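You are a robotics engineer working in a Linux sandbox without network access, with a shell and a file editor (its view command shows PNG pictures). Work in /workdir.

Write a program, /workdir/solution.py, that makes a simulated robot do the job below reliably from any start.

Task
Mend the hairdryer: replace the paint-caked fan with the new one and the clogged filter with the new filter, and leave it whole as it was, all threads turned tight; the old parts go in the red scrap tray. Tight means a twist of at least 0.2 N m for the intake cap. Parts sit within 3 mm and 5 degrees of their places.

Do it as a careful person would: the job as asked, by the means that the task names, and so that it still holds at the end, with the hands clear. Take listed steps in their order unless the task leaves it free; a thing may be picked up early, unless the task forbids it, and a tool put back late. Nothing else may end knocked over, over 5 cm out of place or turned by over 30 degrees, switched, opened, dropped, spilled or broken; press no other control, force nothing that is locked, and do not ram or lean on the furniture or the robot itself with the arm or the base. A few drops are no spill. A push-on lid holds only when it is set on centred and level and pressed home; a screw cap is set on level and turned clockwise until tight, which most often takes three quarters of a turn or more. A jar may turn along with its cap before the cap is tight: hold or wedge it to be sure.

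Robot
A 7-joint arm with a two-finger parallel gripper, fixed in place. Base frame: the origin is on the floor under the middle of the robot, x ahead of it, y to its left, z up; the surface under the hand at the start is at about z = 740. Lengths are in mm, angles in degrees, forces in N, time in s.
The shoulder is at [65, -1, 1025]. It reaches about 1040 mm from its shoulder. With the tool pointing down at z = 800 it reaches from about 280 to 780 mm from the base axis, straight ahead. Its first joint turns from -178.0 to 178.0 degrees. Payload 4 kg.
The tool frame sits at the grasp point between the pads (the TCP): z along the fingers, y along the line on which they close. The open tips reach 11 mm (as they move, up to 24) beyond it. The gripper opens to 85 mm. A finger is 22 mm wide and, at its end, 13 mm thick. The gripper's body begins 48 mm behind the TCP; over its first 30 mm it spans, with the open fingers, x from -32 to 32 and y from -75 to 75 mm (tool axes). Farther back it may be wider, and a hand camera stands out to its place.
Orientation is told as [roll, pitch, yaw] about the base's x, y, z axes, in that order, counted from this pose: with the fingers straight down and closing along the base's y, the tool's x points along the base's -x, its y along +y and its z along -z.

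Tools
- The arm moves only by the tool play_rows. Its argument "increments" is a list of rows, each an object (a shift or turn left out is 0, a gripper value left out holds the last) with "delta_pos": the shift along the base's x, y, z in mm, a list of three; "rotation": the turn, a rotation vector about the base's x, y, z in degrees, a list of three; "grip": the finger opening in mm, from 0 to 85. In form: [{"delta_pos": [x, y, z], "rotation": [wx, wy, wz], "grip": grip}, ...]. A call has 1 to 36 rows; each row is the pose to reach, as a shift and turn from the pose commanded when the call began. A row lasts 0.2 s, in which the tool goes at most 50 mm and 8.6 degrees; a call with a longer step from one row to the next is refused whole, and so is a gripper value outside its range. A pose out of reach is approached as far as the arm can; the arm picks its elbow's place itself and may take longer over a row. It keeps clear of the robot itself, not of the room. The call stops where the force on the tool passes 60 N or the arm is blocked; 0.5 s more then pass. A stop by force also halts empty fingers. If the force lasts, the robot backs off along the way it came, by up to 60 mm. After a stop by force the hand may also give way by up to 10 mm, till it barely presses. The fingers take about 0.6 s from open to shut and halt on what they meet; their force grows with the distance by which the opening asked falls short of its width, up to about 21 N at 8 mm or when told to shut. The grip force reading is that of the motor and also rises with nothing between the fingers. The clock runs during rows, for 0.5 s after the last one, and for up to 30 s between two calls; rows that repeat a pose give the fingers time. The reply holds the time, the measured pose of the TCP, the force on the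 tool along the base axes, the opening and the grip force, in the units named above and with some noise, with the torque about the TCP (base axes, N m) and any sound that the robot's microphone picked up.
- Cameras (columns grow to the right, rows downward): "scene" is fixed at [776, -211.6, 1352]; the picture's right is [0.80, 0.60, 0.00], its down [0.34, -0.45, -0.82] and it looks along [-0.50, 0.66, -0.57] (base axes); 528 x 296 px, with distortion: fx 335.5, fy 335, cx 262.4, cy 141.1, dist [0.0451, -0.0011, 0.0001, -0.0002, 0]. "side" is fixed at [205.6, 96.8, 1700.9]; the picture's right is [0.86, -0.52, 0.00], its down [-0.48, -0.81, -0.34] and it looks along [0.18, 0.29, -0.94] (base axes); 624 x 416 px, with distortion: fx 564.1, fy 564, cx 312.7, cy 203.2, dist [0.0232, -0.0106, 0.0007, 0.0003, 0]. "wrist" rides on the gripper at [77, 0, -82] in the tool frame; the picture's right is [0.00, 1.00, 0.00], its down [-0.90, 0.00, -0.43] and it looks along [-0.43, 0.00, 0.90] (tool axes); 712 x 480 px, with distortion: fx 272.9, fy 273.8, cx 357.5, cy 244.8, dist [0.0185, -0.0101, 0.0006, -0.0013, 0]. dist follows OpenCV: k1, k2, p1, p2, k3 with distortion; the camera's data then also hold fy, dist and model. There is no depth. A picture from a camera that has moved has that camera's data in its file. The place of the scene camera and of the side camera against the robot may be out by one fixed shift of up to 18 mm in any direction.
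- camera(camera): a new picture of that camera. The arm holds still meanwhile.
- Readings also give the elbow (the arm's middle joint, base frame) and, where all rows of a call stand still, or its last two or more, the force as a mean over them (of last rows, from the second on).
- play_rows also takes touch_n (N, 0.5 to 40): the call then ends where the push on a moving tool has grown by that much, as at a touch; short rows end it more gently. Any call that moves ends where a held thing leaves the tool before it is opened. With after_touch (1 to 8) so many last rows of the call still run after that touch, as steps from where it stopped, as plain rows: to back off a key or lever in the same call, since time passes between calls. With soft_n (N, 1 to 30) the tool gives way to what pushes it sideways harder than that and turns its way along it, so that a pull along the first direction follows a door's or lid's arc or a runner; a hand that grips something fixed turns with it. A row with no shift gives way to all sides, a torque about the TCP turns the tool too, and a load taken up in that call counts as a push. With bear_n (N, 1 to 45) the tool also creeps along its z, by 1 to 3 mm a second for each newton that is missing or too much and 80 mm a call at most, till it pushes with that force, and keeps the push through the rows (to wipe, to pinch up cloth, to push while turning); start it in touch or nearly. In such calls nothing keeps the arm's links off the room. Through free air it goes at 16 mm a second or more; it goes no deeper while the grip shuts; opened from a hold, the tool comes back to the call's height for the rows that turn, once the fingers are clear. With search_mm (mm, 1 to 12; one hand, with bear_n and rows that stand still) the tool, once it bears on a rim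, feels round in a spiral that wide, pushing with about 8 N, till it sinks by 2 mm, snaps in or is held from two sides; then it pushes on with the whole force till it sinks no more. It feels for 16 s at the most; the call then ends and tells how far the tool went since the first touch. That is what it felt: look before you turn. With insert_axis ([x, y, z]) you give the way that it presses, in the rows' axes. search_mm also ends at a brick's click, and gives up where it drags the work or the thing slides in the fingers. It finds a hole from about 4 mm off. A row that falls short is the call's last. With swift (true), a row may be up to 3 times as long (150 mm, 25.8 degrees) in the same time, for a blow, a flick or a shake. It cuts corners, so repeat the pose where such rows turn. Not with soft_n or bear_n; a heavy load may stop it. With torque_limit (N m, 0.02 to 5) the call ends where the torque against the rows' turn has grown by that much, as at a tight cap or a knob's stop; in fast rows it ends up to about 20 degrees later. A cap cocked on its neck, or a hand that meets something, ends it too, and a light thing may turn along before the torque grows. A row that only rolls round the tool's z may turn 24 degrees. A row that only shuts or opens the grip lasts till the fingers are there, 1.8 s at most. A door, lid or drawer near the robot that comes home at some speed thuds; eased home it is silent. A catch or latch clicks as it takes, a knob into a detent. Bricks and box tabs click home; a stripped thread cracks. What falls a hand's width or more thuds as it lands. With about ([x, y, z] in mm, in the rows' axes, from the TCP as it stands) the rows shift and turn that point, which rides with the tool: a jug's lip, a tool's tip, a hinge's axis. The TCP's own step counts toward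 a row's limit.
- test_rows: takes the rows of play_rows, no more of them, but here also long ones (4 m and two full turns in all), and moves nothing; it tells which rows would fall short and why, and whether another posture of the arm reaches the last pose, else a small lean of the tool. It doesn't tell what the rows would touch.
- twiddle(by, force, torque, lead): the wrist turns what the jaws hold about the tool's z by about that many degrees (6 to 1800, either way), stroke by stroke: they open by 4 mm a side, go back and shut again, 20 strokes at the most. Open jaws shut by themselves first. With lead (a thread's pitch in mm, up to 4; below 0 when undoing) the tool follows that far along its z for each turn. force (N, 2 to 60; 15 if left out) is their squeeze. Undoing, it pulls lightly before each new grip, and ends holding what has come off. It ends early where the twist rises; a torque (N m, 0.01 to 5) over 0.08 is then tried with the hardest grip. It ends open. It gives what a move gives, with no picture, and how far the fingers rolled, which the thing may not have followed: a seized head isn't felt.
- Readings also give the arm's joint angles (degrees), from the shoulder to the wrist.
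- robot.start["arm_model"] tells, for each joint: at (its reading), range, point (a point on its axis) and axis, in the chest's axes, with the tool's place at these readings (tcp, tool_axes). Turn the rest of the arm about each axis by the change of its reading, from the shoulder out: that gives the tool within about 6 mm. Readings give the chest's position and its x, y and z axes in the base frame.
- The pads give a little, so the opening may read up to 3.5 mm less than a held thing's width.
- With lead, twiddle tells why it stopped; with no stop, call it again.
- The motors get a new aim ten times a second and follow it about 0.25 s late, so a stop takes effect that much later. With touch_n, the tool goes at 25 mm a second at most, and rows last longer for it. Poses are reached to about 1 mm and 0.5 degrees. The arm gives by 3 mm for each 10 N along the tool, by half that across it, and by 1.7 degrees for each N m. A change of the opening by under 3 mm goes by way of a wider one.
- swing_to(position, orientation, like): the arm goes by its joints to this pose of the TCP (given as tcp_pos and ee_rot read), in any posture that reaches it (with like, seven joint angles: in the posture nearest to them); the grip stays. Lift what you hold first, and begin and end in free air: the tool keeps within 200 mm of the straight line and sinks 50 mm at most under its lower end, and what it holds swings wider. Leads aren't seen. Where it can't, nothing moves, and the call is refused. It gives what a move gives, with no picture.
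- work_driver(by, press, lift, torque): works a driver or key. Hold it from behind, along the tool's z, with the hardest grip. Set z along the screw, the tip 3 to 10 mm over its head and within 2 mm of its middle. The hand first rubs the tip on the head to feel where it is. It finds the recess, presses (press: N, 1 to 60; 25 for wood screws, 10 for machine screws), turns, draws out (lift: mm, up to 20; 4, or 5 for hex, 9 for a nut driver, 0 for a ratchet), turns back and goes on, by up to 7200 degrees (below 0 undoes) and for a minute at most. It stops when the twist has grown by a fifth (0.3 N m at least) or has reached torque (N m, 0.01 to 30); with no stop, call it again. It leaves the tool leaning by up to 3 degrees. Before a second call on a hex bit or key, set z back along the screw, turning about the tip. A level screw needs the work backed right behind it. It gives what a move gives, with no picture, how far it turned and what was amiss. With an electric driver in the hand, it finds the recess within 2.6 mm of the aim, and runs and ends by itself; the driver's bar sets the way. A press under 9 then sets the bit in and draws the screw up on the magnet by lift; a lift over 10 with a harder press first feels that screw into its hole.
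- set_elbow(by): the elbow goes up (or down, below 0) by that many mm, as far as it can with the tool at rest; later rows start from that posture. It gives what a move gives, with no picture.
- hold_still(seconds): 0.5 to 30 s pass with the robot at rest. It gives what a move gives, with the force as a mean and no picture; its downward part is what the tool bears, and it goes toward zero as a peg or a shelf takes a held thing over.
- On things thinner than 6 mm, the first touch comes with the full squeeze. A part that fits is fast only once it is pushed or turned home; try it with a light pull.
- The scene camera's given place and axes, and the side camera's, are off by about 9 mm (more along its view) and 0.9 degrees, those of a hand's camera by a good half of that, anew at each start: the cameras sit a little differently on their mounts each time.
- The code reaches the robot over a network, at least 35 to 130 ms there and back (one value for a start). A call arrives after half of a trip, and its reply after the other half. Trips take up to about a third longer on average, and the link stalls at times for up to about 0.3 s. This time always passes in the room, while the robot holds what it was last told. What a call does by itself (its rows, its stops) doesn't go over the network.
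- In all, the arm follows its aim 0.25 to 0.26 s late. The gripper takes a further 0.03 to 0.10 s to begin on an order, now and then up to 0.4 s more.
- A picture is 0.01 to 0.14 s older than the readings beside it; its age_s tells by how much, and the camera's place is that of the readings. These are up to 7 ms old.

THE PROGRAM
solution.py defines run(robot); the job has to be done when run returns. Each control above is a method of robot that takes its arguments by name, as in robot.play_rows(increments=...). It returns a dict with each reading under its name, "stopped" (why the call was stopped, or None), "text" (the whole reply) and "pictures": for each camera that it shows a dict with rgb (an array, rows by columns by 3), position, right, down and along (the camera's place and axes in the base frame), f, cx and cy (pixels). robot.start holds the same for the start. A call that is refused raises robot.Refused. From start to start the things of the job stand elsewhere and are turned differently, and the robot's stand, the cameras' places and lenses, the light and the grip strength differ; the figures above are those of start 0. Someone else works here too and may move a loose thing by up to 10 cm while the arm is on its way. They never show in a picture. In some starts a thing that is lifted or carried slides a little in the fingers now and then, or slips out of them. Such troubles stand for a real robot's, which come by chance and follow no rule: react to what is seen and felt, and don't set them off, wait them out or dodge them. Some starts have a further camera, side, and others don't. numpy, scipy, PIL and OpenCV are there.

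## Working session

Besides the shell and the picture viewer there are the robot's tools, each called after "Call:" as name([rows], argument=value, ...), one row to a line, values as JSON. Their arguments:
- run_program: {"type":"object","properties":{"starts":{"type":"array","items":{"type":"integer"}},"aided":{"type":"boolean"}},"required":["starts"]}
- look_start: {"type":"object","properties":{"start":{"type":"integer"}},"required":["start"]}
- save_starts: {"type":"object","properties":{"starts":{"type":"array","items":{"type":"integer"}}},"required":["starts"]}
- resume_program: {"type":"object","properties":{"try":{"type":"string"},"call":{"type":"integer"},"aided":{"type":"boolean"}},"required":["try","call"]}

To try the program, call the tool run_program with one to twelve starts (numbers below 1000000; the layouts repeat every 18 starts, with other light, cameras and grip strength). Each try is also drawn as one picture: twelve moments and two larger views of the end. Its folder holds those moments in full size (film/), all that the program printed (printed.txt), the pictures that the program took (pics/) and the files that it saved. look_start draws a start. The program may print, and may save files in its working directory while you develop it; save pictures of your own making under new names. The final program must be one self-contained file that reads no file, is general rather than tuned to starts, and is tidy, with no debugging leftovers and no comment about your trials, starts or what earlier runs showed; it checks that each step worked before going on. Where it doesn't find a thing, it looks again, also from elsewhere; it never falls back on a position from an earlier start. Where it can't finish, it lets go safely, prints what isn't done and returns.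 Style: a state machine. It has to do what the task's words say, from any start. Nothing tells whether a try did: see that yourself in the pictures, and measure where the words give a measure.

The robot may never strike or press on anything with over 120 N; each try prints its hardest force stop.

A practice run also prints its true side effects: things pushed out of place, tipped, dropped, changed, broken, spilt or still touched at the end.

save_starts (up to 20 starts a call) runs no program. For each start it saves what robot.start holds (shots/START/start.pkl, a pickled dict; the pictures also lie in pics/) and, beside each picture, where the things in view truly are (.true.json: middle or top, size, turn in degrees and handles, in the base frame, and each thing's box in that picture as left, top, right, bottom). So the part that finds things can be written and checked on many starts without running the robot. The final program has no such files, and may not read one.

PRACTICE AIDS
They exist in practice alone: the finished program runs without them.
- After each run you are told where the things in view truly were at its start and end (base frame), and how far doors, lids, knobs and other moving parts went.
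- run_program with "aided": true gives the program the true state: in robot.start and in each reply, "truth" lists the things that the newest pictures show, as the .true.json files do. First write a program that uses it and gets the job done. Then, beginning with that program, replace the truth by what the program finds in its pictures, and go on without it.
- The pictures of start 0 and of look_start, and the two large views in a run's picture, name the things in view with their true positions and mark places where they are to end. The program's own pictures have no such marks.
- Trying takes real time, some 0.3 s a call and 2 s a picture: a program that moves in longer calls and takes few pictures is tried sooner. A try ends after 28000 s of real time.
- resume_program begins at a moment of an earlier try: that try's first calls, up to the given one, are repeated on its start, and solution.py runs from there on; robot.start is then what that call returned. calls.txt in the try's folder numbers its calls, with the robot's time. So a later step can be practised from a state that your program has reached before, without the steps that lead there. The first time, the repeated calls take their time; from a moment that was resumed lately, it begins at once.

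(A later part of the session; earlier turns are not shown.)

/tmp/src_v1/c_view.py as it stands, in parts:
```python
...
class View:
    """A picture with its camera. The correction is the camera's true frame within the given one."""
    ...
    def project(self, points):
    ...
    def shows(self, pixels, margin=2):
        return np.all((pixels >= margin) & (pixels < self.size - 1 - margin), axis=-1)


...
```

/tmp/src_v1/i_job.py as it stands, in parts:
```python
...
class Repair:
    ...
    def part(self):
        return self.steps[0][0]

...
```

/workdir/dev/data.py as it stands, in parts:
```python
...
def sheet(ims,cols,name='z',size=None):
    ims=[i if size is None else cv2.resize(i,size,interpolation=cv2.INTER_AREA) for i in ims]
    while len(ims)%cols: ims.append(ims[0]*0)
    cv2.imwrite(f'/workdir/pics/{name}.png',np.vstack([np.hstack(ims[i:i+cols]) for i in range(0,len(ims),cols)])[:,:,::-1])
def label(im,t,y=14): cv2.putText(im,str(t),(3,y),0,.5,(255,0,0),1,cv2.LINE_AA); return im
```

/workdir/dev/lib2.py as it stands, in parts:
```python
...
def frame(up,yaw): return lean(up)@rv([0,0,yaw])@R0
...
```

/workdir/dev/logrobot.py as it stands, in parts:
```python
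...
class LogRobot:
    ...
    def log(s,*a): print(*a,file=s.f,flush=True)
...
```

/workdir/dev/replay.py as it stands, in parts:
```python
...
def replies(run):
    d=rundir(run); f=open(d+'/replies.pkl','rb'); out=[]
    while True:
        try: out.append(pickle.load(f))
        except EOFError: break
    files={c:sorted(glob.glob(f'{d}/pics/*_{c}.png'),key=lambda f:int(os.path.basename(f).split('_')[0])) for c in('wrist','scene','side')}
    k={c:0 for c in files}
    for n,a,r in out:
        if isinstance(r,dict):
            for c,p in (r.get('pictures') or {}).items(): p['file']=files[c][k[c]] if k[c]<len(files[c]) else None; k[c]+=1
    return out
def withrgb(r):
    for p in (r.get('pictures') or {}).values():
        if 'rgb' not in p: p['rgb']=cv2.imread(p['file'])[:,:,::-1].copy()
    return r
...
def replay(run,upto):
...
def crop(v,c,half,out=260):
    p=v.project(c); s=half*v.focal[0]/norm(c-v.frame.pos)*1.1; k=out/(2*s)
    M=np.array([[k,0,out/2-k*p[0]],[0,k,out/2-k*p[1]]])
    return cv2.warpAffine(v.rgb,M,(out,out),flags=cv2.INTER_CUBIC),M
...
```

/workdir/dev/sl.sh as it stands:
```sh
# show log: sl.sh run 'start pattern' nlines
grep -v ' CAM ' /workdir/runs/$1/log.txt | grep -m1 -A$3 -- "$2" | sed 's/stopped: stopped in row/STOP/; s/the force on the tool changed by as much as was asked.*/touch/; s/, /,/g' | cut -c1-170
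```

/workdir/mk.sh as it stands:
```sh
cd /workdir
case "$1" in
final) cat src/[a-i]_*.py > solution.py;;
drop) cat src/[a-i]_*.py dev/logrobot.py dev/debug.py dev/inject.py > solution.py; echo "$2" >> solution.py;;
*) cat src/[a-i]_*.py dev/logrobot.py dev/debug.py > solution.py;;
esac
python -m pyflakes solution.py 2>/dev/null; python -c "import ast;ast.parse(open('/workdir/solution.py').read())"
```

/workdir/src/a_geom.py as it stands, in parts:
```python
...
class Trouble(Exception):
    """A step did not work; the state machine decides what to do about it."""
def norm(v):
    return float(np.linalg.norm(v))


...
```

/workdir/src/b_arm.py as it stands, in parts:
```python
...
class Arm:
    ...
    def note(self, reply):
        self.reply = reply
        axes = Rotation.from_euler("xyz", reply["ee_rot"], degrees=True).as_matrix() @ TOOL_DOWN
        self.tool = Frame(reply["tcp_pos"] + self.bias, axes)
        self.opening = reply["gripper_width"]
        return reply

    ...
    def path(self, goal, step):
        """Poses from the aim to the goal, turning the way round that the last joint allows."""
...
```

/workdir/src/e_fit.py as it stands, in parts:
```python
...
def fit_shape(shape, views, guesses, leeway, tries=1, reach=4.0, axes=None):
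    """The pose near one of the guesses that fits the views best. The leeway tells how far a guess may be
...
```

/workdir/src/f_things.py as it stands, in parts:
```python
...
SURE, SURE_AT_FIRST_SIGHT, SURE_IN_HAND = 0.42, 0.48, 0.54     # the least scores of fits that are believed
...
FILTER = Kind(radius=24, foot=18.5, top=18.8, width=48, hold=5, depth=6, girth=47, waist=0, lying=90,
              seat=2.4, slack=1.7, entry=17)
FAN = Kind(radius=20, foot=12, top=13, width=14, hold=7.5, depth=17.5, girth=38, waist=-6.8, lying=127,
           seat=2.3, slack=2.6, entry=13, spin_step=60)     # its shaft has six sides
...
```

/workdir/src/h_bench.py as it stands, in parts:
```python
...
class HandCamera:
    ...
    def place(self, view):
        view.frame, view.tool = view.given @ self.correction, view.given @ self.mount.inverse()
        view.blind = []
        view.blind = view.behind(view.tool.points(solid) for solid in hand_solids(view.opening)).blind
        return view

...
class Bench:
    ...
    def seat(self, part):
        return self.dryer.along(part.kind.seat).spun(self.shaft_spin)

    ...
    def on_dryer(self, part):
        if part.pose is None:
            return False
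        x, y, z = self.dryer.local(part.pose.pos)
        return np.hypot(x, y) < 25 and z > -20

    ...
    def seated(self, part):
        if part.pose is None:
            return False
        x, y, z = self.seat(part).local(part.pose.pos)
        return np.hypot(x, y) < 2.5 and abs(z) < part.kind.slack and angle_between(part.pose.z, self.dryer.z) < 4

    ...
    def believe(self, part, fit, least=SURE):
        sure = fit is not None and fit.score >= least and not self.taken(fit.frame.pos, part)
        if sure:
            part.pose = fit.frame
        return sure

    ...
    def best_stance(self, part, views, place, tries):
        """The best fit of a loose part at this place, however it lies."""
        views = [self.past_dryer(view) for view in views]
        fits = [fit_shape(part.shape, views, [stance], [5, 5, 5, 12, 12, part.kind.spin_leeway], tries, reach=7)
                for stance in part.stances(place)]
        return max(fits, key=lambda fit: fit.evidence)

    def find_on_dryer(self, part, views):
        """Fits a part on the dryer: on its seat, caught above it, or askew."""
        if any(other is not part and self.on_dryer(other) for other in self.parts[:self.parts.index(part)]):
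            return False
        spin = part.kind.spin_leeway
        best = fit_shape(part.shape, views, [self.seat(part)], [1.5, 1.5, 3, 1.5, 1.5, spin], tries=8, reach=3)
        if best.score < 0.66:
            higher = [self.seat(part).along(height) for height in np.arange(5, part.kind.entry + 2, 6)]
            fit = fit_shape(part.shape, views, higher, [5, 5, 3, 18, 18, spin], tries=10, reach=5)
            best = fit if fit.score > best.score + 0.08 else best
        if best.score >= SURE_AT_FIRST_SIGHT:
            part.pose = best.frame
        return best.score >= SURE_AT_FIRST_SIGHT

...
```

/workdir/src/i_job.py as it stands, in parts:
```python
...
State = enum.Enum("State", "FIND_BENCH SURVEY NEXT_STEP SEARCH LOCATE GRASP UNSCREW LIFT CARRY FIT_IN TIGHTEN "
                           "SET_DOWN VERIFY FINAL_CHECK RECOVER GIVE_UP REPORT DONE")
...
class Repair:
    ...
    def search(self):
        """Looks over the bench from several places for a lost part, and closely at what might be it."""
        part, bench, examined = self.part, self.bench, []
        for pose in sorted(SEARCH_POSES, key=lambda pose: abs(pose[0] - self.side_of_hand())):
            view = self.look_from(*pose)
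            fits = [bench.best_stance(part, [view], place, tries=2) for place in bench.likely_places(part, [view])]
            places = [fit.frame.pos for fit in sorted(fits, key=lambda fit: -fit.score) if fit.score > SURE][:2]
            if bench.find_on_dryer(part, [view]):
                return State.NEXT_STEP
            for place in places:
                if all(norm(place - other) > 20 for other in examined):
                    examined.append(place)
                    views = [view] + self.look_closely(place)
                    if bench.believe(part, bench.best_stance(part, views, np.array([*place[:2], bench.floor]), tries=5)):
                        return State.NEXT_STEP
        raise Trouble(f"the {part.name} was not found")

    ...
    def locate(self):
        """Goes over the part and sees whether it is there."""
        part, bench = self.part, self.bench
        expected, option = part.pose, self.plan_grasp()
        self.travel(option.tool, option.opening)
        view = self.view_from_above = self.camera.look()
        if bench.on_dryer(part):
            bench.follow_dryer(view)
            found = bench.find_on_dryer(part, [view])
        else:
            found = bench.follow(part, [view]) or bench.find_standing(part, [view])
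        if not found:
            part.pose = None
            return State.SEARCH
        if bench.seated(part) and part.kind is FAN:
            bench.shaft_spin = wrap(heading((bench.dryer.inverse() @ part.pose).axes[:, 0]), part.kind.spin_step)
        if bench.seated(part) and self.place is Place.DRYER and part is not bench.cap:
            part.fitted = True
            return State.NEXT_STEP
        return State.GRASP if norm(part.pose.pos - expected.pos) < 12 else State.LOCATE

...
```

```bash
cd /workdir && sh dev/sl.sh 017_start0 '== SURVEY' 48 | grep -v ' play '; echo; grep -A14 -m3 '== LOCATE new filter' runs/017_start0/log.txt | tail -32 | cut -c1-170;  grep -A22 -m2 '== LOCATE clogged filter' runs/017_start2/log.txt | tail -22 | grep -v ' play ' | cut -c1-170
```

```text
== SURVEY call 0 cpu 1
    fit find_dryer ? v6 0.79 2838 [378.8 345.6 900.7] tilt 1.7/-50 ch [-1.2 -1.9  0.5  1.3  1.1 -0. ] 
    fit find_dryer dryer v6 0.78 3277 [378.8 345.6 900.7] tilt 1.6/-47 ch [ 0.  -0.   0.  -0.1 -0.  -0.2] 
    fit find_tray tray v6 0.63 464 [536.7 187.5 745.1] tilt 0.0/-37 ch [-3.8  0.1 -1.4  0.  -0.   0.8] 
    fit find_standing ? v3 0.94 146 [323.8 560.  758.7] tilt 0.5/173 ch [ 0.1  4.4  0.2 -0.1 -0.5 -0.6] 
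== NEXT_STEP call 12 cpu 21
== SEARCH new filter call 12 cpu 21
    fit stance new filter v1 0.36 58 [524.  502.4 766.4] tilt 166.0/-15 ch [ -0.2   4.3  -1.1   3.6 -13.5   0. ] TRUE [195.0,518.0,762.0] 10
    fit stance new filter v1 0.74 185 [194.  517.3 761.5] tilt 9.7/129 ch [ 5.2 -0.8 -2.9 -7.6 -6.  -0. ] TRUE [195.0,518.0,762.0] 10
    fit stance new filter v1 0.52 59 [457.5 557.8 770.8] tilt 88.9/-43 ch [-0.1  1.  -2.4  7.3 -1.1 -0. ] TRUE [195.0,518.0,762.0] 10
    fit stance new filter v4 0.75 796 [194.4 516.9 763. ] tilt 9.9/135 ch [ 0.4 -0.4 -1.4 -7.  -7.  -0. ] TRUE [195.0,518.0,762.0] 10
== NEXT_STEP new filter call 26 cpu 34
== LOCATE intake cap call 26 cpu 34
    fit follow_dryer dryer v1 0.78 623 [379.  345.8 900.7] tilt 1.7/-47 ch [-0.   0.3  0.  -0.   0.  -0. ] 
    fit follow_dryer dryer v1 0.78 624 [379.  345.8 900.8] tilt 1.7/-47 ch [-0. -0.  0. -0.  0. -0.] 
    fit find_on_dryer intake cap v1 0.79 554 [379.  345.9 900.9] tilt 1.7/-51 ch [-0.1  0.   0.1  0.1  0.   0. ] TRUE [379.0,346.0,901.0] 2
== GRASP intake cap call 29 cpu 35
== UNSCREW intake cap call 32 cpu 35
33 twid {'by': -1000,'lead': -3.0,'force': 20} t=143.3 p=[379.6,345.3,916.0] r=[2.2,-1.2,74.8] F=[0.0,0.2,-0.7] w=57.1 j4=91.6 j7=169.5 fingers rolled: -630.0 | strokes: 
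== LIFT intake cap call 33 cpu 35
    height 11.2 off [ 0.2 -0.6]
== SET_DOWN intake cap call 34 cpu 35
    fit look_with_part intake cap v1 0.76 583 [219.5 393.6 994.7] tilt 0.5/159 ch [0.7 0.4 1.6 0.3 0.4 0. ] TRUE [220.0,394.0,995.0] 1
    fit follow new filter v1 0.13 8 [194.7 518.  763.3] tilt 9.6/140 ch [ 0.3  1.   0.3  0.8 -0.4  0. ] TRUE [195.0,518.0,762.0] 10

--
== LOCATE new filter call 321 cpu 178
322 play [4] t=715.1 p=[379.8, 348.9, 967.7] r=[-1.9, 12.2, 179.4] F=[0.4, -0.4, -0.6] w=70.2 j4=97.0 j7=-72.1 
323 CAM wrist 69 LOCATE new filter
    fit follow_dryer dryer v1 0.67 99 [378.8 345.3 901.1] tilt 1.9/-42 ch [-0.  -0.1  0.   0.   0.   0.1] 
    fit follow_dryer dryer v2 0.69 225 [378.8 345.1 901.1] tilt 1.9/-43 ch [ 0.  -0.1  0.   0.   0.   0.1] 
    fit find_on_dryer new filter v1 0.35 266 [379.9 345.2 903. ] tilt 2.1/-42 ch [ 0.7  0.8 -0.5 -0.1  0.2 -0. ] TRUE [285.0, 383.0, 764.0] 180
    fit find_on_dryer new filter v1 0.31 303 [379.  344.7 921.1] tilt 1.7/-40 ch [-0.2 -0.2  0.6 -0.1 -0.2 -0. ] TRUE [285.0, 383.0, 764.0] 180
== SEARCH new filter call 323 cpu 179
324 play [7] t=718.3 p=[332.8, 231.4, 1038.3] r=[-0.1, 0.1, -139.7] F=[-0.4, -1.2, -0.2] w=85.1 j4=98.5 j7=-9.3 
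325 CAM wrist 70 SEARCH new filter
    fit stance new filter v1 0.39 47 [-100.6  105.   763.5] tilt 93.9/-99 ch [ 7.2  6.1  0.7 -9.4  3.9  0. ] TRUE [285.0, 383.0, 764.0] 180
    fit find_on_dryer new filter v1 0.33 270 [379.2 344.1 902.7] tilt 2.0/-46 ch [ 1.  -0.4 -0.8  0.1  0.1 -0. ] TRUE [285.0, 383.0, 764.0] 180
    fit find_on_dryer new filter v1 0.26 252 [384.4 345.6 920.4] tilt 3.3/50 ch [ 3.   4.3  0.1 -3.2 -2.2 -0. ] TRUE [285.0, 383.0, 764.0] 180
326 play [19] t=730.7 p=[443.0, 333.1, 1039.5] r=[-0.2, 0.0, 10.9] F=[0.6, 0.6, -0.2] w=85.1 j4=69.2 j7=118.6 
327 CAM wrist 71 SEARCH new filter
--
== LOCATE new filter call 327 cpu 194
328 play [9] t=740.5 p=[379.0, 340.4, 967.7] r=[5.4, -5.4, -45.5] F=[0.2, 0.1, 0.3] w=70.3 j4=93.0 j7=53.2 
329 CAM wrist 72 LOCATE new filter
    fit follow_dryer dryer v1 0.91 115 [379.2 345.7 901.1] tilt 1.9/-44 ch [-0.   0.7 -0.   0.  -0.   0. ] 
    fit follow_dryer dryer v3 0.73 347 [379.1 345.5 901.1] tilt 1.9/-43 ch [-0.1 -0.2  0.1 -0.  -0.  -0.4] 
    fit find_on_dryer new filter v1 0.29 296 [380.7 345.3 904.6] tilt 1.3/-44 ch [ 1.2  1.   1.1  0.1 -0.6 -0. ] TRUE [285.0, 383.0, 764.0] 180
    fit find_on_dryer new filter v1 0.33 297 [382.5 345.1 906.1] tilt 5.1/77 ch [ 2.6  2.1 -2.4 -4.2 -4.6 -0. ] TRUE [285.0, 383.0, 764.0] 180
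== SEARCH new filter call 329 cpu 196
330 play [13] t=745.4 p=[334.2, 230.3, 1039.1] r=[-0.2, -0.2, -140.1] F=[0.8, -0.1, 0.2] w=85.1 j4=98.1 j7=-8.7 
331 CAM wrist 73 SEARCH new filter
    fit stance new filter v1 0.37 39 [-110.7  102.9  763. ] tilt 177.7/-180 ch [-2.7 -2.6  2.3  0.   2.3  0. ] TRUE [285.0, 383.0, 764.0] 180
    fit stance new filter v1 0.31 57 [-78.8 117.  770.5] tilt 88.6/-71 ch [ 0.2  0.1 -1.5 -1.3 -1.4 -0. ] TRUE [285.0, 383.0, 764.0] 180
    fit stance new filter v1 0.33 42 [215.9 -74.4 771.4] tilt 88.6/-21 ch [-0.8  0.  -0.7 21.3 -1.4 -0. ] TRUE [285.0, 383.0, 764.0] 180
    fit find_on_dryer new filter v1 0.34 271 [379.6 344.2 902.6] tilt 2.3/-35 ch [ 1.3 -0.6 -0.9 -0.3  0.3  0. ] TRUE [285.0, 383.0, 764.0] 180
    fit find_on_dryer new filter v1 0.26 252 [385.  346.1 920.1] tilt 5.6/50 ch [ 3.1  4.6 -0.3 -5.5 -2.4 -0. ] TRUE [285.0, 383.0, 764.0] 180
56 CAM wrist 13 LOCATE clogged filter
    fit follow_dryer dryer v1 0.72 152 [307.8 488.2 900.1] tilt 1.9/-46 ch [ 0.5 -0.   0.  -0.   0.  -0.1] 
    fit follow_dryer dryer v1 0.72 152 [307.8 488.2 900.1] tilt 1.9/-45 ch [ 0.  0.  0. -0.  0. -0.] 
    fit find_on_dryer clogged filter v1 0.45 118 [309.  488.9 896.1] tilt 2.1/-51 ch [ 0.5  1.3 -6.3  0.2  0.2  0. ] TRUE [399.0, 641.0, 764.0] 90
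    fit find_on_dryer clogged filter v1 0.29 124 [311.7 491.6 905.2] tilt 4.6/57 ch [ 0.1  5.1 -2.3 -4.5 -2.8 -0. ] TRUE [399.0, 641.0, 764.0] 90
== SEARCH clogged filter call 56 cpu 30
58 CAM wrist 14 SEARCH clogged filter
    fit stance clogged filter v1 0.34 54 [571.6 -16.9 769.2] tilt 94.5/37 ch [ 0.8  0.6 -1.  -1.2  4.5 -0. ] TRUE [399.0, 641.0, 764.0] 90
    fit stance clogged filter v1 0.39 47 [188.9 281.9 765.7] tilt 159.0/-163 ch [ 1.4 -1.3 -0.9  6.3 20.1 -0. ] TRUE [399.0, 641.0, 764.0] 90
    fit stance clogged filter v1 0.31 28 [-115.2  114.3  769.6] tilt 92.0/-52 ch [  0.4  -0.2  -1.2 -19.7   2.   -0. ] TRUE [399.0, 641.0, 764.0] 90
    fit find_on_dryer clogged filter v1 0.68 68 [307.3 486.9 901.7] tilt 2.0/-27 ch [ 0.5 -1.3 -0.8 -0.6  0.  -0. ] TRUE [399.0, 641.0, 764.0] 90
== NEXT_STEP clogged filter call 58 cpu 34
== LOCATE clogged filter call 58 cpu 34
60 CAM wrist 15 LOCATE clogged filter
    fit follow_dryer dryer v1 0.74 135 [307.8 488.1 900.1] tilt 1.9/-46 ch [ 0.  -0.1  0.   0.   0.  -0.1] 
    fit follow_dryer dryer v2 0.73 288 [307.8 488.1 900.1] tilt 1.9/-45 ch [ 0.   0.   0.  -0.   0.   0.1] 
    fit find_on_dryer clogged filter v1 0.45 119 [307.7 489.5 896.2] tilt 2.0/-48 ch [-0.9  0.9 -6.3  0.1  0.1  0. ] TRUE [399.0, 641.0, 764.0] 90
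    fit find_on_dryer clogged filter v1 0.28 128 [314.3 485.3 908. ] tilt 4.8/-50 ch [ 6.3  2.6  0.7  0.4  2.9 -0. ] TRUE [399.0, 641.0, 764.0] 90
== SEARCH clogged filter call 60 cpu 34
```

```bash
cd /workdir && for d in runs/01[345]*; do python - "$d" <<'E'
import sys,re
d=sys.argv[1]; out=[]
try: L=open(d+'/log.txt').read().split('\n')
except: sys.exit()
for l in L:
    if 'look_with_part' in l:
        m=re.search(r'look_with_part (.*) v1 (\S+) \d+ .*ch \[(.*?)\]',l)
        if m:
            c=[float(x) for x in m.group(3).split()]
            if max(abs(c[0]),abs(c[2]))>2.8 or abs(c[4])>4 or float(m.group(2))<.5: out.append(f"{m.group(1)[:9]} s{m.group(2)} x{c[0]} z{c[2]} ry{c[4]}")
print(d[5:],out[:5])
E
done; grep -il 'slip\|slid' runs/01[345]*/log.txt runs/01[345]*/calls.txt | head; ls runs/015_start16
```

```text
013_start0 []
014_start1 []
014_start2 []
014_start3 []
014_start4 []
014_start5 []
014_start6 []
015_start10 []
015_start11 ['new fan s0.85 x0.1 z3.3 ry-0.0', 'new filte s0.56 x-0.5 z-3.9 ry-0.0', 'new filte s0.58 x0.8 z-5.8 ry-3.4']
015_start12 []
015_start13 []
015_start14 []
015_start15 []
015_start16 ['intake ca s0.14 x1.1 z1.0 ry-0.2', 'intake ca s0.20 x0.1 z0.6 ry25.4', 'intake ca s0.21 x2.2 z1.4 ry0.7', 'intake ca s0.28 x0.4 z-3.7 ry19.3', 'intake ca s0.12 x1.3 z1.9 ry-0.4']
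015_start17 []
015_start3 []
015_start7 []
015_start8 []
015_start9 []
cal.pkl
calls.txt
film
film.png
log.txt
pics
printed.txt
replies.pkl
solution.py
```

```bash
cd /workdir/dev && cat > v2.py <<'E'
from replay import *
def views_of(run,upto=13):
    """all wrist views of a run, calibrated by its survey"""
    R,rob=replay(run,12)
    if R.bench is None: R,rob=replay(run,13)
    out=[]; truth={}; n=0; last=None
    for name,a,r in replies(run):
        if not isinstance(r,dict): continue
        for t in r.get('truth') or []: truth[t['name']]=t
        if 'gripper_width' in r: last=r
        if name!='start': n+=1
        if name=='camera' and 'wrist' in r['pictures']: out.append((n,r,last['gripper_width'],dict(truth),{t['name'] for t in r.get('truth') or []}))
    def get(i):
        n,r,w,t,seen=out[i]; v=View(withrgb(r)['pictures']['wrist']); v.opening=w; v.n=n; v.truth=t; v.seen=seen
        return R.camera.place(v)
    return R,out,get
E
cat > t20.py <<'E'
from v2 import *
ims=[]
for run,name,rng in (('017_start0','new filter',range(55,75)),('017_start0','clogged filter',range(14,40)),('017_start2','clogged filter',range(12,22))):
    R,out,get=views_of(run); k=0
    L=[]
    for i in rng:
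        v=get(i); t=v.truth.get(name)
        if not t or name not in v.seen: continue
        c=np.array(t['centre']); 
        if c[2]>800 or not v.shows(v.project(c),10): continue
        L.append((norm(c-v.frame.pos),i,v,c,t))
    L.sort(key=lambda x:x[0])
    for d,i,v,c,t in L[:5]:
        im,M=crop(v,c,45,240); ims.append(label(im,f"{i} d{d:.0f} tilt{t['tilt']}"))
sheet(ims,5)
E
cat data.py; OMP_NUM_THREADS=1 python t20.py
```

```text
import pickle,glob,cv2,numpy as np,os
def load(run):
    d=f'/workdir/runs/{run}' if not run.startswith('/') else run
    idx=pickle.load(open(d+'/index.pkl','rb'))
    files={c:sorted(glob.glob(f'{d}/pics/*_{c}.png'),key=lambda f:int(os.path.basename(f).split('_')[0])) for c in('wrist','scene','side')}
    k={c:0 for c in files}
    for e in idx:
        for c,p in e['pics'].items():
            p['file']=files[c][k[c]] if k[c]<len(files[c]) else None; k[c]+=1
        e['truth']={t['name']:t for t in e['rep'].get('truth') or []}
    return idx
def pic(e,c='wrist'):
    p=dict(e['pics'][c]); p['rgb']=cv2.imread(p['file'])[:,:,::-1].copy(); return p
def sheet(ims,cols,name='z',size=None):
    ims=[i if size is None else cv2.resize(i,size,interpolation=cv2.INTER_AREA) for i in ims]
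    while len(ims)%cols: ims.append(ims[0]*0)
    cv2.imwrite(f'/workdir/pics/{name}.png',np.vstack([np.hstack(ims[i:i+cols]) for i in range(0,len(ims),cols)])[:,:,::-1])
def label(im,t,y=14): cv2.putText(im,str(t),(3,y),0,.5,(255,0,0),1,cv2.LINE_AA); return im
```

View /workdir/pics/z.png

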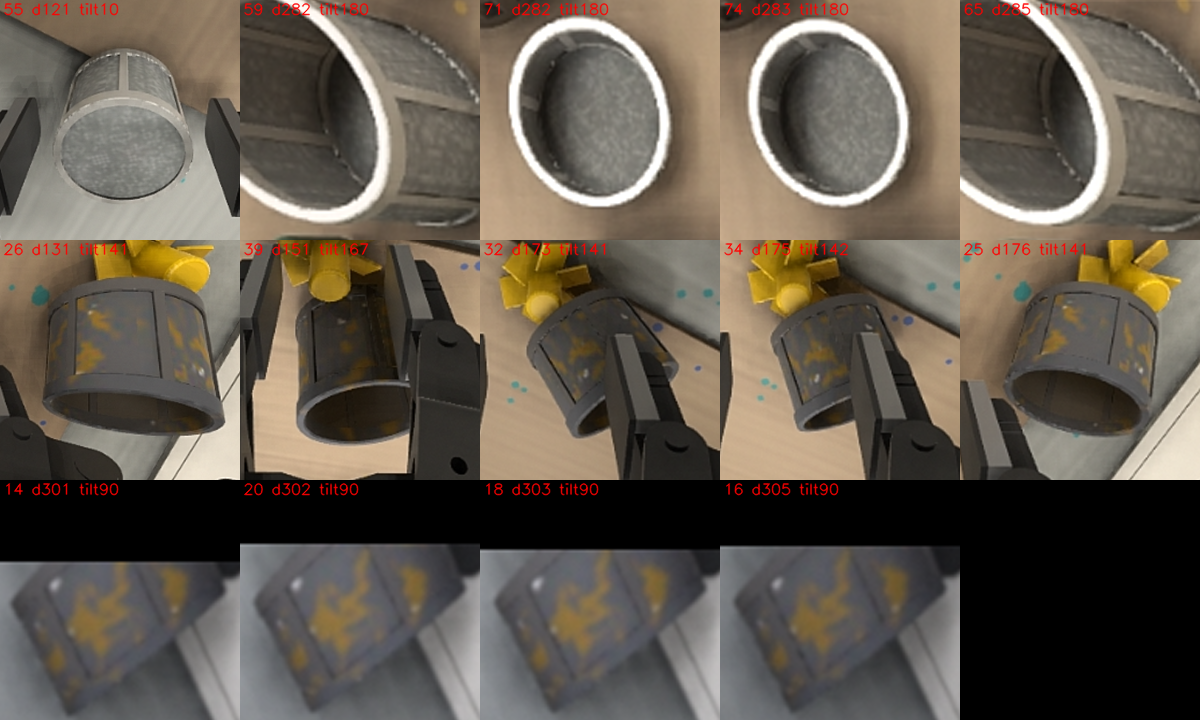

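```bash
cd /workdir && grep -m1 'out of reach' runs/017_start0/log.txt | cut -c130-400; python - <<'E'
import re
p='src/h_bench.py'; s=open(p).read()
s=s.replace('''        spin = part.kind.spin_leeway
        best = fit_shape(part.shape, views, [self.seat(part)], [1.5, 1.5, 3, 1.5, 1.5, spin], tries=8, reach=3)
''','''        if part.kind is FILTER and any(self.fit_on_seat(fan, views).score >= SURE_AT_FIRST_SIGHT
                                       for fan in (self.new_fan, self.old_fan) if self.on_dryer(fan)):
            return False
        best = self.fit_on_seat(part, views)
''')
s=s.replace('''[5, 5, 3, 18, 18, spin], tries=10''','''[5, 5, 3, 18, 18, part.kind.spin_leeway], tries=10''')
s=s.replace('''    def find_on_dryer(self, part, views):
        """Fits a part on the dryer: on its seat, caught above it, or askew."""''','''    def fit_on_seat(self, part, views):
        return fit_shape(part.shape, views, [self.seat(part)], [1.5, 1.5, 3, 1.5, 1.5, part.kind.spin_leeway], tries=8, reach=3)

    def find_on_dryer(self, part, views):
        """Fits a part on the dryer: on its seat, caught above it, or askew. No filter is there while a fan shows."""''')
open(p,'w').write(s)
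p='src/i_job.py'; s=open(p).read()
s=s.replace('''            part.pose = None
            return State.SEARCH
        if bench.seated(part) and part.kind is FAN''','''            part.pose = None
            raise Trouble(f"the {part.name} is not where it was")
        if bench.seated(part) and part.kind is FAN''')
s=s.replace('''                    if bench.believe(part, bench.best_stance(part, views, np.array([*place[:2], bench.floor]), tries=5)):
''','''                    fit = bench.best_stance(part, views, np.array([*place[:2], bench.floor]), tries=5)
                    if fit.evidence > 45 and bench.believe(part, fit):
''')
open(p,'w').write(s)
E
python - <<'E'
import sys; sys.path.insert(0,'/workdir/dev')
from replay import *
for n,a,r in replies('017_start0'):
    if isinstance(r,dict) and 'out of reach' in r.get('text',''): print([l for l in r['text'].split('\n') if 'out of reach' in l][0][:400])
E
sh mk.sh
```

```text
ched as far as the arm can: row 18 (row 18: the arm would meet the robot's body; short by 
out of reach, approached as far as the arm can: row 18 (row 18: the arm would meet the robot's body; short by 15.0 mm and 6.0 degrees)
out of reach, approached as far as the arm can: row 17 (row 17: the arm would meet the robot's body; short by 8.0 mm and 3.0 degrees)
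```

Call:
run_program(starts=[16,100,101,102,103,104,105,106,107,108,109,110], aided=true)

```text
start 16: the program ran to its end; ended at 339 s after 156 calls; force stops 0; side effects: none; picture: runs/018_start16/film.png
truly, at the start (base frame, mm): new fan middle [233.0, 662.0, 759.0], turned -165.0 degrees; new filter middle [325.0, 684.0, 764.0], turned -138.0 degrees; intake cap middle [450.0, 559.0, 901.0], turned -45.0 degrees; clogged filter middle [450.0, 558.0, 903.0], turned -45.0 degrees; red scrap tray top [607.0, 402.0, 750.0], turned -45.0 degrees
truly, at the end (base frame, mm): new fan middle [450.0, 558.0, 904.0], turned -165.0 degrees; new filter middle [450.0, 558.0, 903.0], turned -156.0 degrees; intake cap middle [450.0, 558.0, 901.0], turned -168.0 degrees; paint-caked fan middle [579.0, 373.0, 763.0], turned -100.0 degrees; clogged filter middle [628.0, 423.0, 768.0], turned -140.0 degrees; red scrap tray top [607.0, 402.0, 750.0], turned -45.0 degrees; scrap tray middle [607.0, 402.0, 757.0], turned -45.0 degrees; travel hairdryer middle [486.0, 523.0, 833.0], turned -44.0 degrees; iron holder middle [469.0, 540.0, 803.0], turned -45.0 degrees; repair board middle [472.0, 536.0, 743.0], turned -45.0 degrees; hairdryer leaflet middle [609.0, 751.0, 873.0], turned -48.0 degrees
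The dryer has its new fan and filter, its cap is tight, and the old parts lie in the tray.
calls 156 pics 38 t 339.2 cpu 42

start 100: the program ran to its end; ended at 353 s after 148 calls; force stops 0; side effects: none; picture: runs/018_start100/film.png
truly, at the start (base frame, mm): new fan middle [268.0, 467.0, 759.0], turned 145.0 degrees; new filter middle [282.0, 543.0, 762.0], turned -51.0 degrees; intake cap middle [450.0, 346.0, 901.0], turned -45.0 degrees; clogged filter middle [450.0, 346.0, 903.0], turned -45.0 degrees; red scrap tray top [607.0, 189.0, 750.0], turned -45.0 degrees; travel hairdryer middle [486.0, 310.0, 833.0], turned -45.0 degrees
truly, at the end (base frame, mm): new fan middle [450.0, 346.0, 904.0], turned 136.0 degrees; new filter middle [449.0, 345.0, 903.0], turned -95.0 degrees; intake cap middle [450.0, 346.0, 901.0], turned -126.0 degrees; paint-caked fan middle [587.0, 168.0, 763.0], turned -60.0 degrees; clogged filter middle [628.0, 210.0, 768.0], turned 41.0 degrees; red scrap tray top [607.0, 190.0, 750.0], turned -45.0 degrees; scrap tray middle [607.0, 190.0, 757.0], turned -45.0 degrees; travel hairdryer middle [486.0, 311.0, 833.0], turned -44.0 degrees; iron holder middle [469.0, 327.0, 803.0], turned -45.0 degrees; repair board middle [472.0, 324.0, 743.0], turned -45.0 degrees; hairdryer leaflet middle [662.0, 502.0, 873.0], turned -39.0 degrees
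The dryer has its new fan and filter, its cap is tight, and the old parts lie in the tray.
calls 148 pics 38 t 352.9 cpu 46

start 101: the program ran to its end; ended at 340 s after 152 calls; force stops 0; side effects: none; picture: runs/018_start101/film.png
truly, at the start (base frame, mm): new fan middle [211.0, 600.0, 757.0], turned -66.0 degrees; new filter middle [290.0, 622.0, 764.0], turned 83.0 degrees; intake cap middle [450.0, 488.0, 901.0], turned -45.0 degrees; clogged filter middle [450.0, 488.0, 903.0], turned -45.0 degrees; red scrap tray top [607.0, 331.0, 750.0], turned -45.0 degrees; travel hairdryer middle [486.0, 452.0, 833.0], turned -45.0 degrees
truly, at the end (base frame, mm): new fan middle [451.0, 488.0, 904.0], turned -105.0 degrees; new filter middle [451.0, 488.0, 903.0], turned 68.0 degrees; intake cap middle [451.0, 488.0, 901.0], turned -74.0 degrees; paint-caked fan middle [585.0, 309.0, 763.0], turned -20.0 degrees; clogged filter middle [627.0, 352.0, 768.0], turned 159.0 degrees; red scrap tray top [607.0, 331.0, 750.0], turned -45.0 degrees; scrap tray middle [607.0, 331.0, 757.0], turned -45.0 degrees; travel hairdryer middle [486.0, 452.0, 833.0], turned -45.0 degrees; iron holder middle [469.0, 469.0, 803.0], turned -45.0 degrees; repair board middle [472.0, 465.0, 743.0], turned -45.0 degrees; hairdryer leaflet middle [713.0, 620.0, 873.0], turned -45.0 degrees
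The dryer has its new fan and filter, its cap is tight, and the old parts lie in the tray.
calls 152 pics 38 t 339.6 cpu 41

start 102: the program ran to its end; ended at 385 s after 178 calls; force stops 0; side effects: none; picture: runs/018_start102/film.png
truly, at the start (base frame, mm): new fan middle [342.0, 651.0, 759.0], turned 142.0 degrees; new filter middle [395.0, 585.0, 764.0], turned -113.0 degrees; intake cap middle [450.0, 488.0, 901.0], turned -45.0 degrees; clogged filter middle [450.0, 488.0, 903.0], turned -45.0 degrees; red scrap tray top [607.0, 331.0, 750.0], turned -45.0 degrees
truly, at the end (base frame, mm): new fan middle [450.0, 487.0, 904.0], turned 136.0 degrees; new filter middle [450.0, 487.0, 903.0], turned -129.0 degrees; intake cap middle [450.0, 487.0, 901.0], turned 119.0 degrees; paint-caked fan middle [635.0, 358.0, 763.0], turned -41.0 degrees; clogged filter middle [588.0, 310.0, 768.0], turned 161.0 degrees; red scrap tray top [607.0, 331.0, 750.0], turned -45.0 degrees; scrap tray middle [607.0, 331.0, 757.0], turned -45.0 degrees; travel hairdryer middle [486.0, 452.0, 833.0], turned -44.0 degrees; iron holder middle [469.0, 469.0, 803.0], turned -45.0 degrees; repair board middle [472.0, 465.0, 743.0], turned -45.0 degrees; hairdryer leaflet middle [745.0, 636.0, 873.0], turned -49.0 degrees
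The dryer has its new fan and filter, its cap is tight, and the old parts lie in the tray.
calls 178 pics 41 t 384.3 cpu 44

start 103: the program ran to its end; ended at 36 s after 37 calls; force stops 0; side effects: none; picture: runs/018_start103/film.png
truly, at the start (base frame, mm): new fan middle [309.0, 554.0, 757.0], turned -33.0 degrees; new filter middle [446.0, 520.0, 764.0], turned 41.0 degrees; intake cap middle [521.0, 417.0, 901.0], turned -45.0 degrees; clogged filter middle [521.0, 417.0, 903.0], turned -45.0 degrees; red scrap tray top [677.0, 260.0, 750.0], turned -45.0 degrees
truly, at the end (base frame, mm): new fan middle [309.0, 554.0, 757.0], turned -33.0 degrees; new filter middle [446.0, 520.0, 764.0], turned 41.0 degrees; intake cap middle [521.0, 417.0, 901.0], turned -45.0 degrees; clogged filter middle [521.0, 417.0, 903.0], turned -45.0 degrees; red scrap tray top [677.0, 260.0, 750.0], turned -45.0 degrees; travel hairdryer middle [557.0, 381.0, 833.0], turned -45.0 degrees; iron holder middle [540.0, 398.0, 803.0], turned -45.0 degrees; repair board middle [543.0, 395.0, 743.0], turned -45.0 degrees; scrap tray middle [677.0, 260.0, 757.0], turned -45.0 degrees
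Trouble in SURVEY: a move was stopped: stopped in row 9: the arm was blocked; the commanded pose is now the measured one
Trouble in SURVEY: a move fell short
Trouble in SURVEY: a move fell short
Trouble in SURVEY: a move fell short
Trouble in SURVEY: a move fell short
Trouble in SURVEY: a move fell short
Trouble in SURVEY: a move fell short
Trouble in SURVEY: a move fell short
Not done: the dryer and the tray were not made out, and nothing was touched.
calls 37 pics 15 t 36.0 cpu 2

start 104: the program ran to its end; ended at 342 s after 164 calls; force stops 0; side effects: none; picture: runs/018_start104/film.png
truly, at the start (base frame, mm): new fan middle [543.0, 378.0, 759.0], turned -55.0 degrees; new filter middle [492.0, 441.0, 764.0], turned 129.0 degrees; intake cap middle [450.0, 346.0, 901.0], turned -45.0 degrees; clogged filter middle [450.0, 346.0, 903.0], turned -45.0 degrees; red scrap tray top [607.0, 189.0, 750.0], turned -45.0 degrees; travel hairdryer middle [486.0, 310.0, 833.0], turned -45.0 degrees; iron holder middle [469.0, 327.0, 803.0], turned -45.0 degrees; repair board middle [472.0, 324.0, 743.0], turned -45.0 degrees
truly, at the end (base frame, mm): new fan middle [450.0, 346.0, 904.0], turned -44.0 degrees; new filter middle [450.0, 346.0, 903.0], turned 130.0 degrees; intake cap middle [450.0, 346.0, 901.0], turned 57.0 degrees; paint-caked fan middle [628.0, 210.0, 763.0], turned -81.0 degrees; clogged filter middle [586.0, 168.0, 768.0], turned -53.0 degrees; red scrap tray top [607.0, 189.0, 750.0], turned -45.0 degrees; scrap tray middle [607.0, 189.0, 757.0], turned -45.0 degrees; travel hairdryer middle [486.0, 311.0, 833.0], turned -44.0 degrees; iron holder middle [469.0, 327.0, 803.0], turned -45.0 degrees; repair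 board middle [472.0, 324.0, 743.0], turned -45.0 degrees; hairdryer leaflet middle [654.0, 569.0, 873.0], turned -45.0 degrees
The dryer has its new fan and filter, its cap is tight, and the old parts lie in the tray.
calls 164 pics 38 t 341.4 cpu 46

start 105: the program ran to its end; ended at 48 s after 45 calls; force stops 0; side effects: none; picture: runs/018_start105/film.png
truly, at the start (base frame, mm): new fan middle [316.0, 392.0, 759.0], turned 139.0 degrees; new filter middle [277.0, 454.0, 764.0], turned -165.0 degrees; intake cap middle [450.0, 417.0, 901.0], turned -45.0 degrees; clogged filter middle [450.0, 417.0, 903.0], turned -45.0 degrees; red scrap tray top [607.0, 260.0, 750.0], turned -45.0 degrees
truly, at the end (base frame, mm): new fan middle [316.0, 392.0, 759.0], turned 139.0 degrees; new filter middle [277.0, 454.0, 764.0], turned -165.0 degrees; intake cap middle [450.0, 417.0, 901.0], turned -45.0 degrees; clogged filter middle [450.0, 417.0, 903.0], turned -45.0 degrees; red scrap tray top [607.0, 260.0, 750.0], turned -45.0 degrees; travel hairdryer middle [486.0, 381.0, 833.0], turned -45.0 degrees; iron holder middle [469.0, 398.0, 803.0], turned -45.0 degrees; repair board middle [472.0, 395.0, 743.0], turned -45.0 degrees; scrap tray middle [607.0, 260.0, 757.0], turned -45.0 degrees
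Trouble in SURVEY: a move fell short
Trouble in SURVEY: a move fell short
Trouble in SURVEY: a move fell short
Trouble in SURVEY: a move fell short
Trouble in SURVEY: a move fell short
Trouble in SURVEY: a move fell short
Trouble in SURVEY: a move fell short
Trouble in SURVEY: a move fell short
Not done: the dryer and the tray were not made out, and nothing was touched.
calls 45 pics 19 t 47.9 cpu 2

start 106: the program ran to its end; ended at 347 s after 156 calls; force stops 0; side effects: none; picture: runs/018_start106/film.png
truly, at the start (base frame, mm): new fan middle [233.0, 662.0, 759.0], turned -165.0 degrees; new filter middle [325.0, 684.0, 764.0], turned -138.0 degrees; intake cap middle [450.0, 559.0, 901.0], turned -45.0 degrees; clogged filter middle [450.0, 558.0, 903.0], turned -45.0 degrees; red scrap tray top [607.0, 402.0, 750.0], turned -45.0 degrees; travel hairdryer middle [486.0, 522.0, 833.0], turned -45.0 degrees; iron holder middle [469.0, 540.0, 803.0], turned -45.0 degrees; repair board middle [472.0, 536.0, 743.0], turned -45.0 degrees; scrap tray middle [607.0, 402.0, 757.0], turned -45.0 degrees
truly, at the end (base frame, mm): new fan middle [450.0, 558.0, 904.0], turned -165.0 degrees; new filter middle [451.0, 558.0, 903.0], turned -153.0 degrees; intake cap middle [450.0, 558.0, 901.0], turned -102.0 degrees; paint-caked fan middle [587.0, 380.0, 763.0], turned -80.0 degrees; clogged filter middle [630.0, 423.0, 768.0], turned -140.0 degrees; red scrap tray top [607.0, 402.0, 750.0], turned -45.0 degrees; scrap tray middle [607.0, 402.0, 757.0], turned -45.0 degrees; travel hairdryer middle [487.0, 523.0, 833.0], turned -44.0 degrees; iron holder middle [469.0, 539.0, 803.0], turned -45.0 degrees; repair board middle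 [472.0, 536.0, 743.0], turned -45.0 degrees; hairdryer leaflet middle [609.0, 751.0, 873.0], turned -48.0 degrees
The dryer has its new fan and filter, its cap is tight, and the old parts lie in the tray.
calls 156 pics 38 t 347.0 cpu 42

start 107: the program ran to its end; ended at 364 s after 179 calls; force stops 0; side effects: none; picture: runs/018_start107/film.png
truly, at the start (base frame, mm): new fan middle [294.0, 741.0, 759.0], turned -169.0 degrees; new filter middle [284.0, 621.0, 764.0], turned -108.0 degrees; intake cap middle [344.0, 523.0, 901.0], turned -45.0 degrees; clogged filter middle [344.0, 523.0, 903.0], turned -45.0 degrees; red scrap tray top [501.0, 366.0, 750.0], turned -45.0 degrees; travel hairdryer middle [380.0, 487.0, 833.0], turned -45.0 degrees
truly, at the end (base frame, mm): new fan middle [344.0, 523.0, 904.0], turned -165.0 degrees; new filter middle [345.0, 522.0, 903.0], turned -107.0 degrees; intake cap middle [344.0, 523.0, 901.0], turned 60.0 degrees; paint-caked fan middle [486.0, 337.0, 763.0], turned -79.0 degrees; clogged filter middle [522.0, 387.0, 768.0], turned -81.0 degrees; red scrap tray top [501.0, 366.0, 750.0], turned -45.0 degrees; scrap tray middle [501.0, 366.0, 757.0], turned -45.0 degrees; travel hairdryer middle [380.0, 487.0, 833.0], turned -45.0 degrees; iron holder middle [363.0, 504.0, 803.0], turned -46.0 degrees; repair board middle [366.0, 501.0, 743.0], turned -45.0 degrees
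The dryer has its new fan and filter, its cap is tight, and the old parts lie in the tray.
calls 179 pics 41 t 364.2 cpu 42

start 108: the program ran to its end; ended at 408 s after 179 calls; force stops 0; side effects: none; picture: runs/018_start108/film.png
truly, at the start (base frame, mm): new fan middle [325.0, 561.0, 759.0], turned -1.0 degrees; new filter middle [195.0, 518.0, 762.0], turned -135.0 degrees; intake cap middle [379.0, 346.0, 901.0], turned -45.0 degrees; clogged filter middle [379.0, 346.0, 903.0], turned -45.0 degrees; red scrap tray top [536.0, 189.0, 750.0], turned -45.0 degrees; travel hairdryer middle [415.0, 310.0, 833.0], turned -45.0 degrees; iron holder middle [398.0, 327.0, 803.0], turned -45.0 degrees; repair board middle [402.0, 324.0, 743.0], turned -45.0 degrees
truly, at the end (base frame, mm): new fan middle [380.0, 346.0, 904.0], turned 16.0 degrees; new filter middle [380.0, 346.0, 903.0], turned -162.0 degrees; intake cap middle [380.0, 346.0, 901.0], turned 62.0 degrees; paint-caked fan middle [558.0, 210.0, 763.0], turned -80.0 degrees; clogged filter middle [515.0, 166.0, 768.0], turned -59.0 degrees; red scrap tray top [536.0, 189.0, 750.0], turned -45.0 degrees; scrap tray middle [536.0, 189.0, 757.0], turned -45.0 degrees; travel hairdryer middle [416.0, 310.0, 833.0], turned -45.0 degrees; iron holder middle [398.0, 327.0, 803.0], turned -45.0 degrees; repair board middle [402.0, 324.0, 743.0], turned -45.0 degrees; hairdryer leaflet middle [566.0, 572.0, 873.0], turned -38.0 degrees
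The dryer has its new fan and filter, its cap is tight, and the old parts lie in the tray.
calls 179 pics 42 t 407.4 cpu 61

start 109: the program ran to its end; ended at 376 s after 191 calls; force stops 0; side effects: none; picture: runs/018_start109/film.png
truly, at the start (base frame, mm): new fan middle [291.0, 556.0, 759.0], turned -154.0 degrees; new filter middle [443.0, 726.0, 764.0], turned -57.0 degrees; intake cap middle [485.0, 523.0, 901.0], turned -45.0 degrees; clogged filter middle [485.0, 523.0, 903.0], turned -45.0 degrees; red scrap tray top [642.0, 366.0, 750.0], turned -45.0 degrees; travel hairdryer middle [521.0, 487.0, 833.0], turned -45.0 degrees; iron holder middle [504.0, 504.0, 803.0], turned -45.0 degrees; repair board middle [508.0, 501.0, 743.0], turned -45.0 degrees
truly, at the end (base frame, mm): new fan middle [486.0, 523.0, 904.0], turned -165.0 degrees; new filter middle [486.0, 522.0, 903.0], turned -104.0 degrees; intake cap middle [486.0, 523.0, 901.0], turned -45.0 degrees; paint-caked fan middle [664.0, 386.0, 763.0], turned -60.0 degrees; clogged filter middle [621.0, 346.0, 768.0], turned 140.0 degrees; red scrap tray top [642.0, 366.0, 750.0], turned -45.0 degrees; scrap tray middle [642.0, 366.0, 757.0], turned -45.0 degrees; travel hairdryer middle [522.0, 487.0, 833.0], turned -45.0 degrees; iron holder middle [504.0, 504.0, 803.0], turned -45.0 degrees; repair board middle [508.0, 501.0, 743.0], turned -45.0 degrees
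Trouble in FIT_IN: the new filter has shifted too far in the fingers
The dryer has its new fan and filter, its cap is tight, and the old parts lie in the tray.
calls 191 pics 45 t 375.9 cpu 49

start 110: the program ran to its end; ended at 354 s after 154 calls; force stops 0; side effects: none; picture: runs/018_start110/film.png
truly, at the start (base frame, mm): new fan middle [187.0, 465.0, 759.0], turned 53.0 degrees; new filter middle [260.0, 595.0, 764.0], turned -61.0 degrees; intake cap middle [309.0, 488.0, 901.0], turned -45.0 degrees; clogged filter middle [309.0, 488.0, 903.0], turned -45.0 degrees; red scrap tray top [465.0, 331.0, 750.0], turned -45.0 degrees; scrap tray middle [465.0, 331.0, 757.0], turned -45.0 degrees; travel hairdryer middle [345.0, 452.0, 833.0], turned -45.0 degrees
truly, at the end (base frame, mm): new fan middle [310.0, 488.0, 904.0], turned 15.0 degrees; new filter middle [310.0, 488.0, 903.0], turned -75.0 degrees; intake cap middle [310.0, 488.0, 901.0], turned -36.0 degrees; paint-caked fan middle [495.0, 360.0, 763.0], turned 40.0 degrees; clogged filter middle [444.0, 311.0, 768.0], turned -80.0 degrees; red scrap tray top [465.0, 331.0, 750.0], turned -45.0 degrees; scrap tray middle [465.0, 331.0, 757.0], turned -45.0 degrees; travel hairdryer middle [345.0, 452.0, 833.0], turned -45.0 degrees; iron holder middle [328.0, 469.0, 803.0], turned -45.0 degrees; repair board middle [331.0, 465.0, 743.0], turned -45.0 degrees; hairdryer leaflet middle [510.0, 684.0, 873.0], turned -51.0 degrees
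The dryer has its new fan and filter, its cap is tight, and the old parts lie in the tray.
calls 154 pics 38 t 353.6 cpu 42
```

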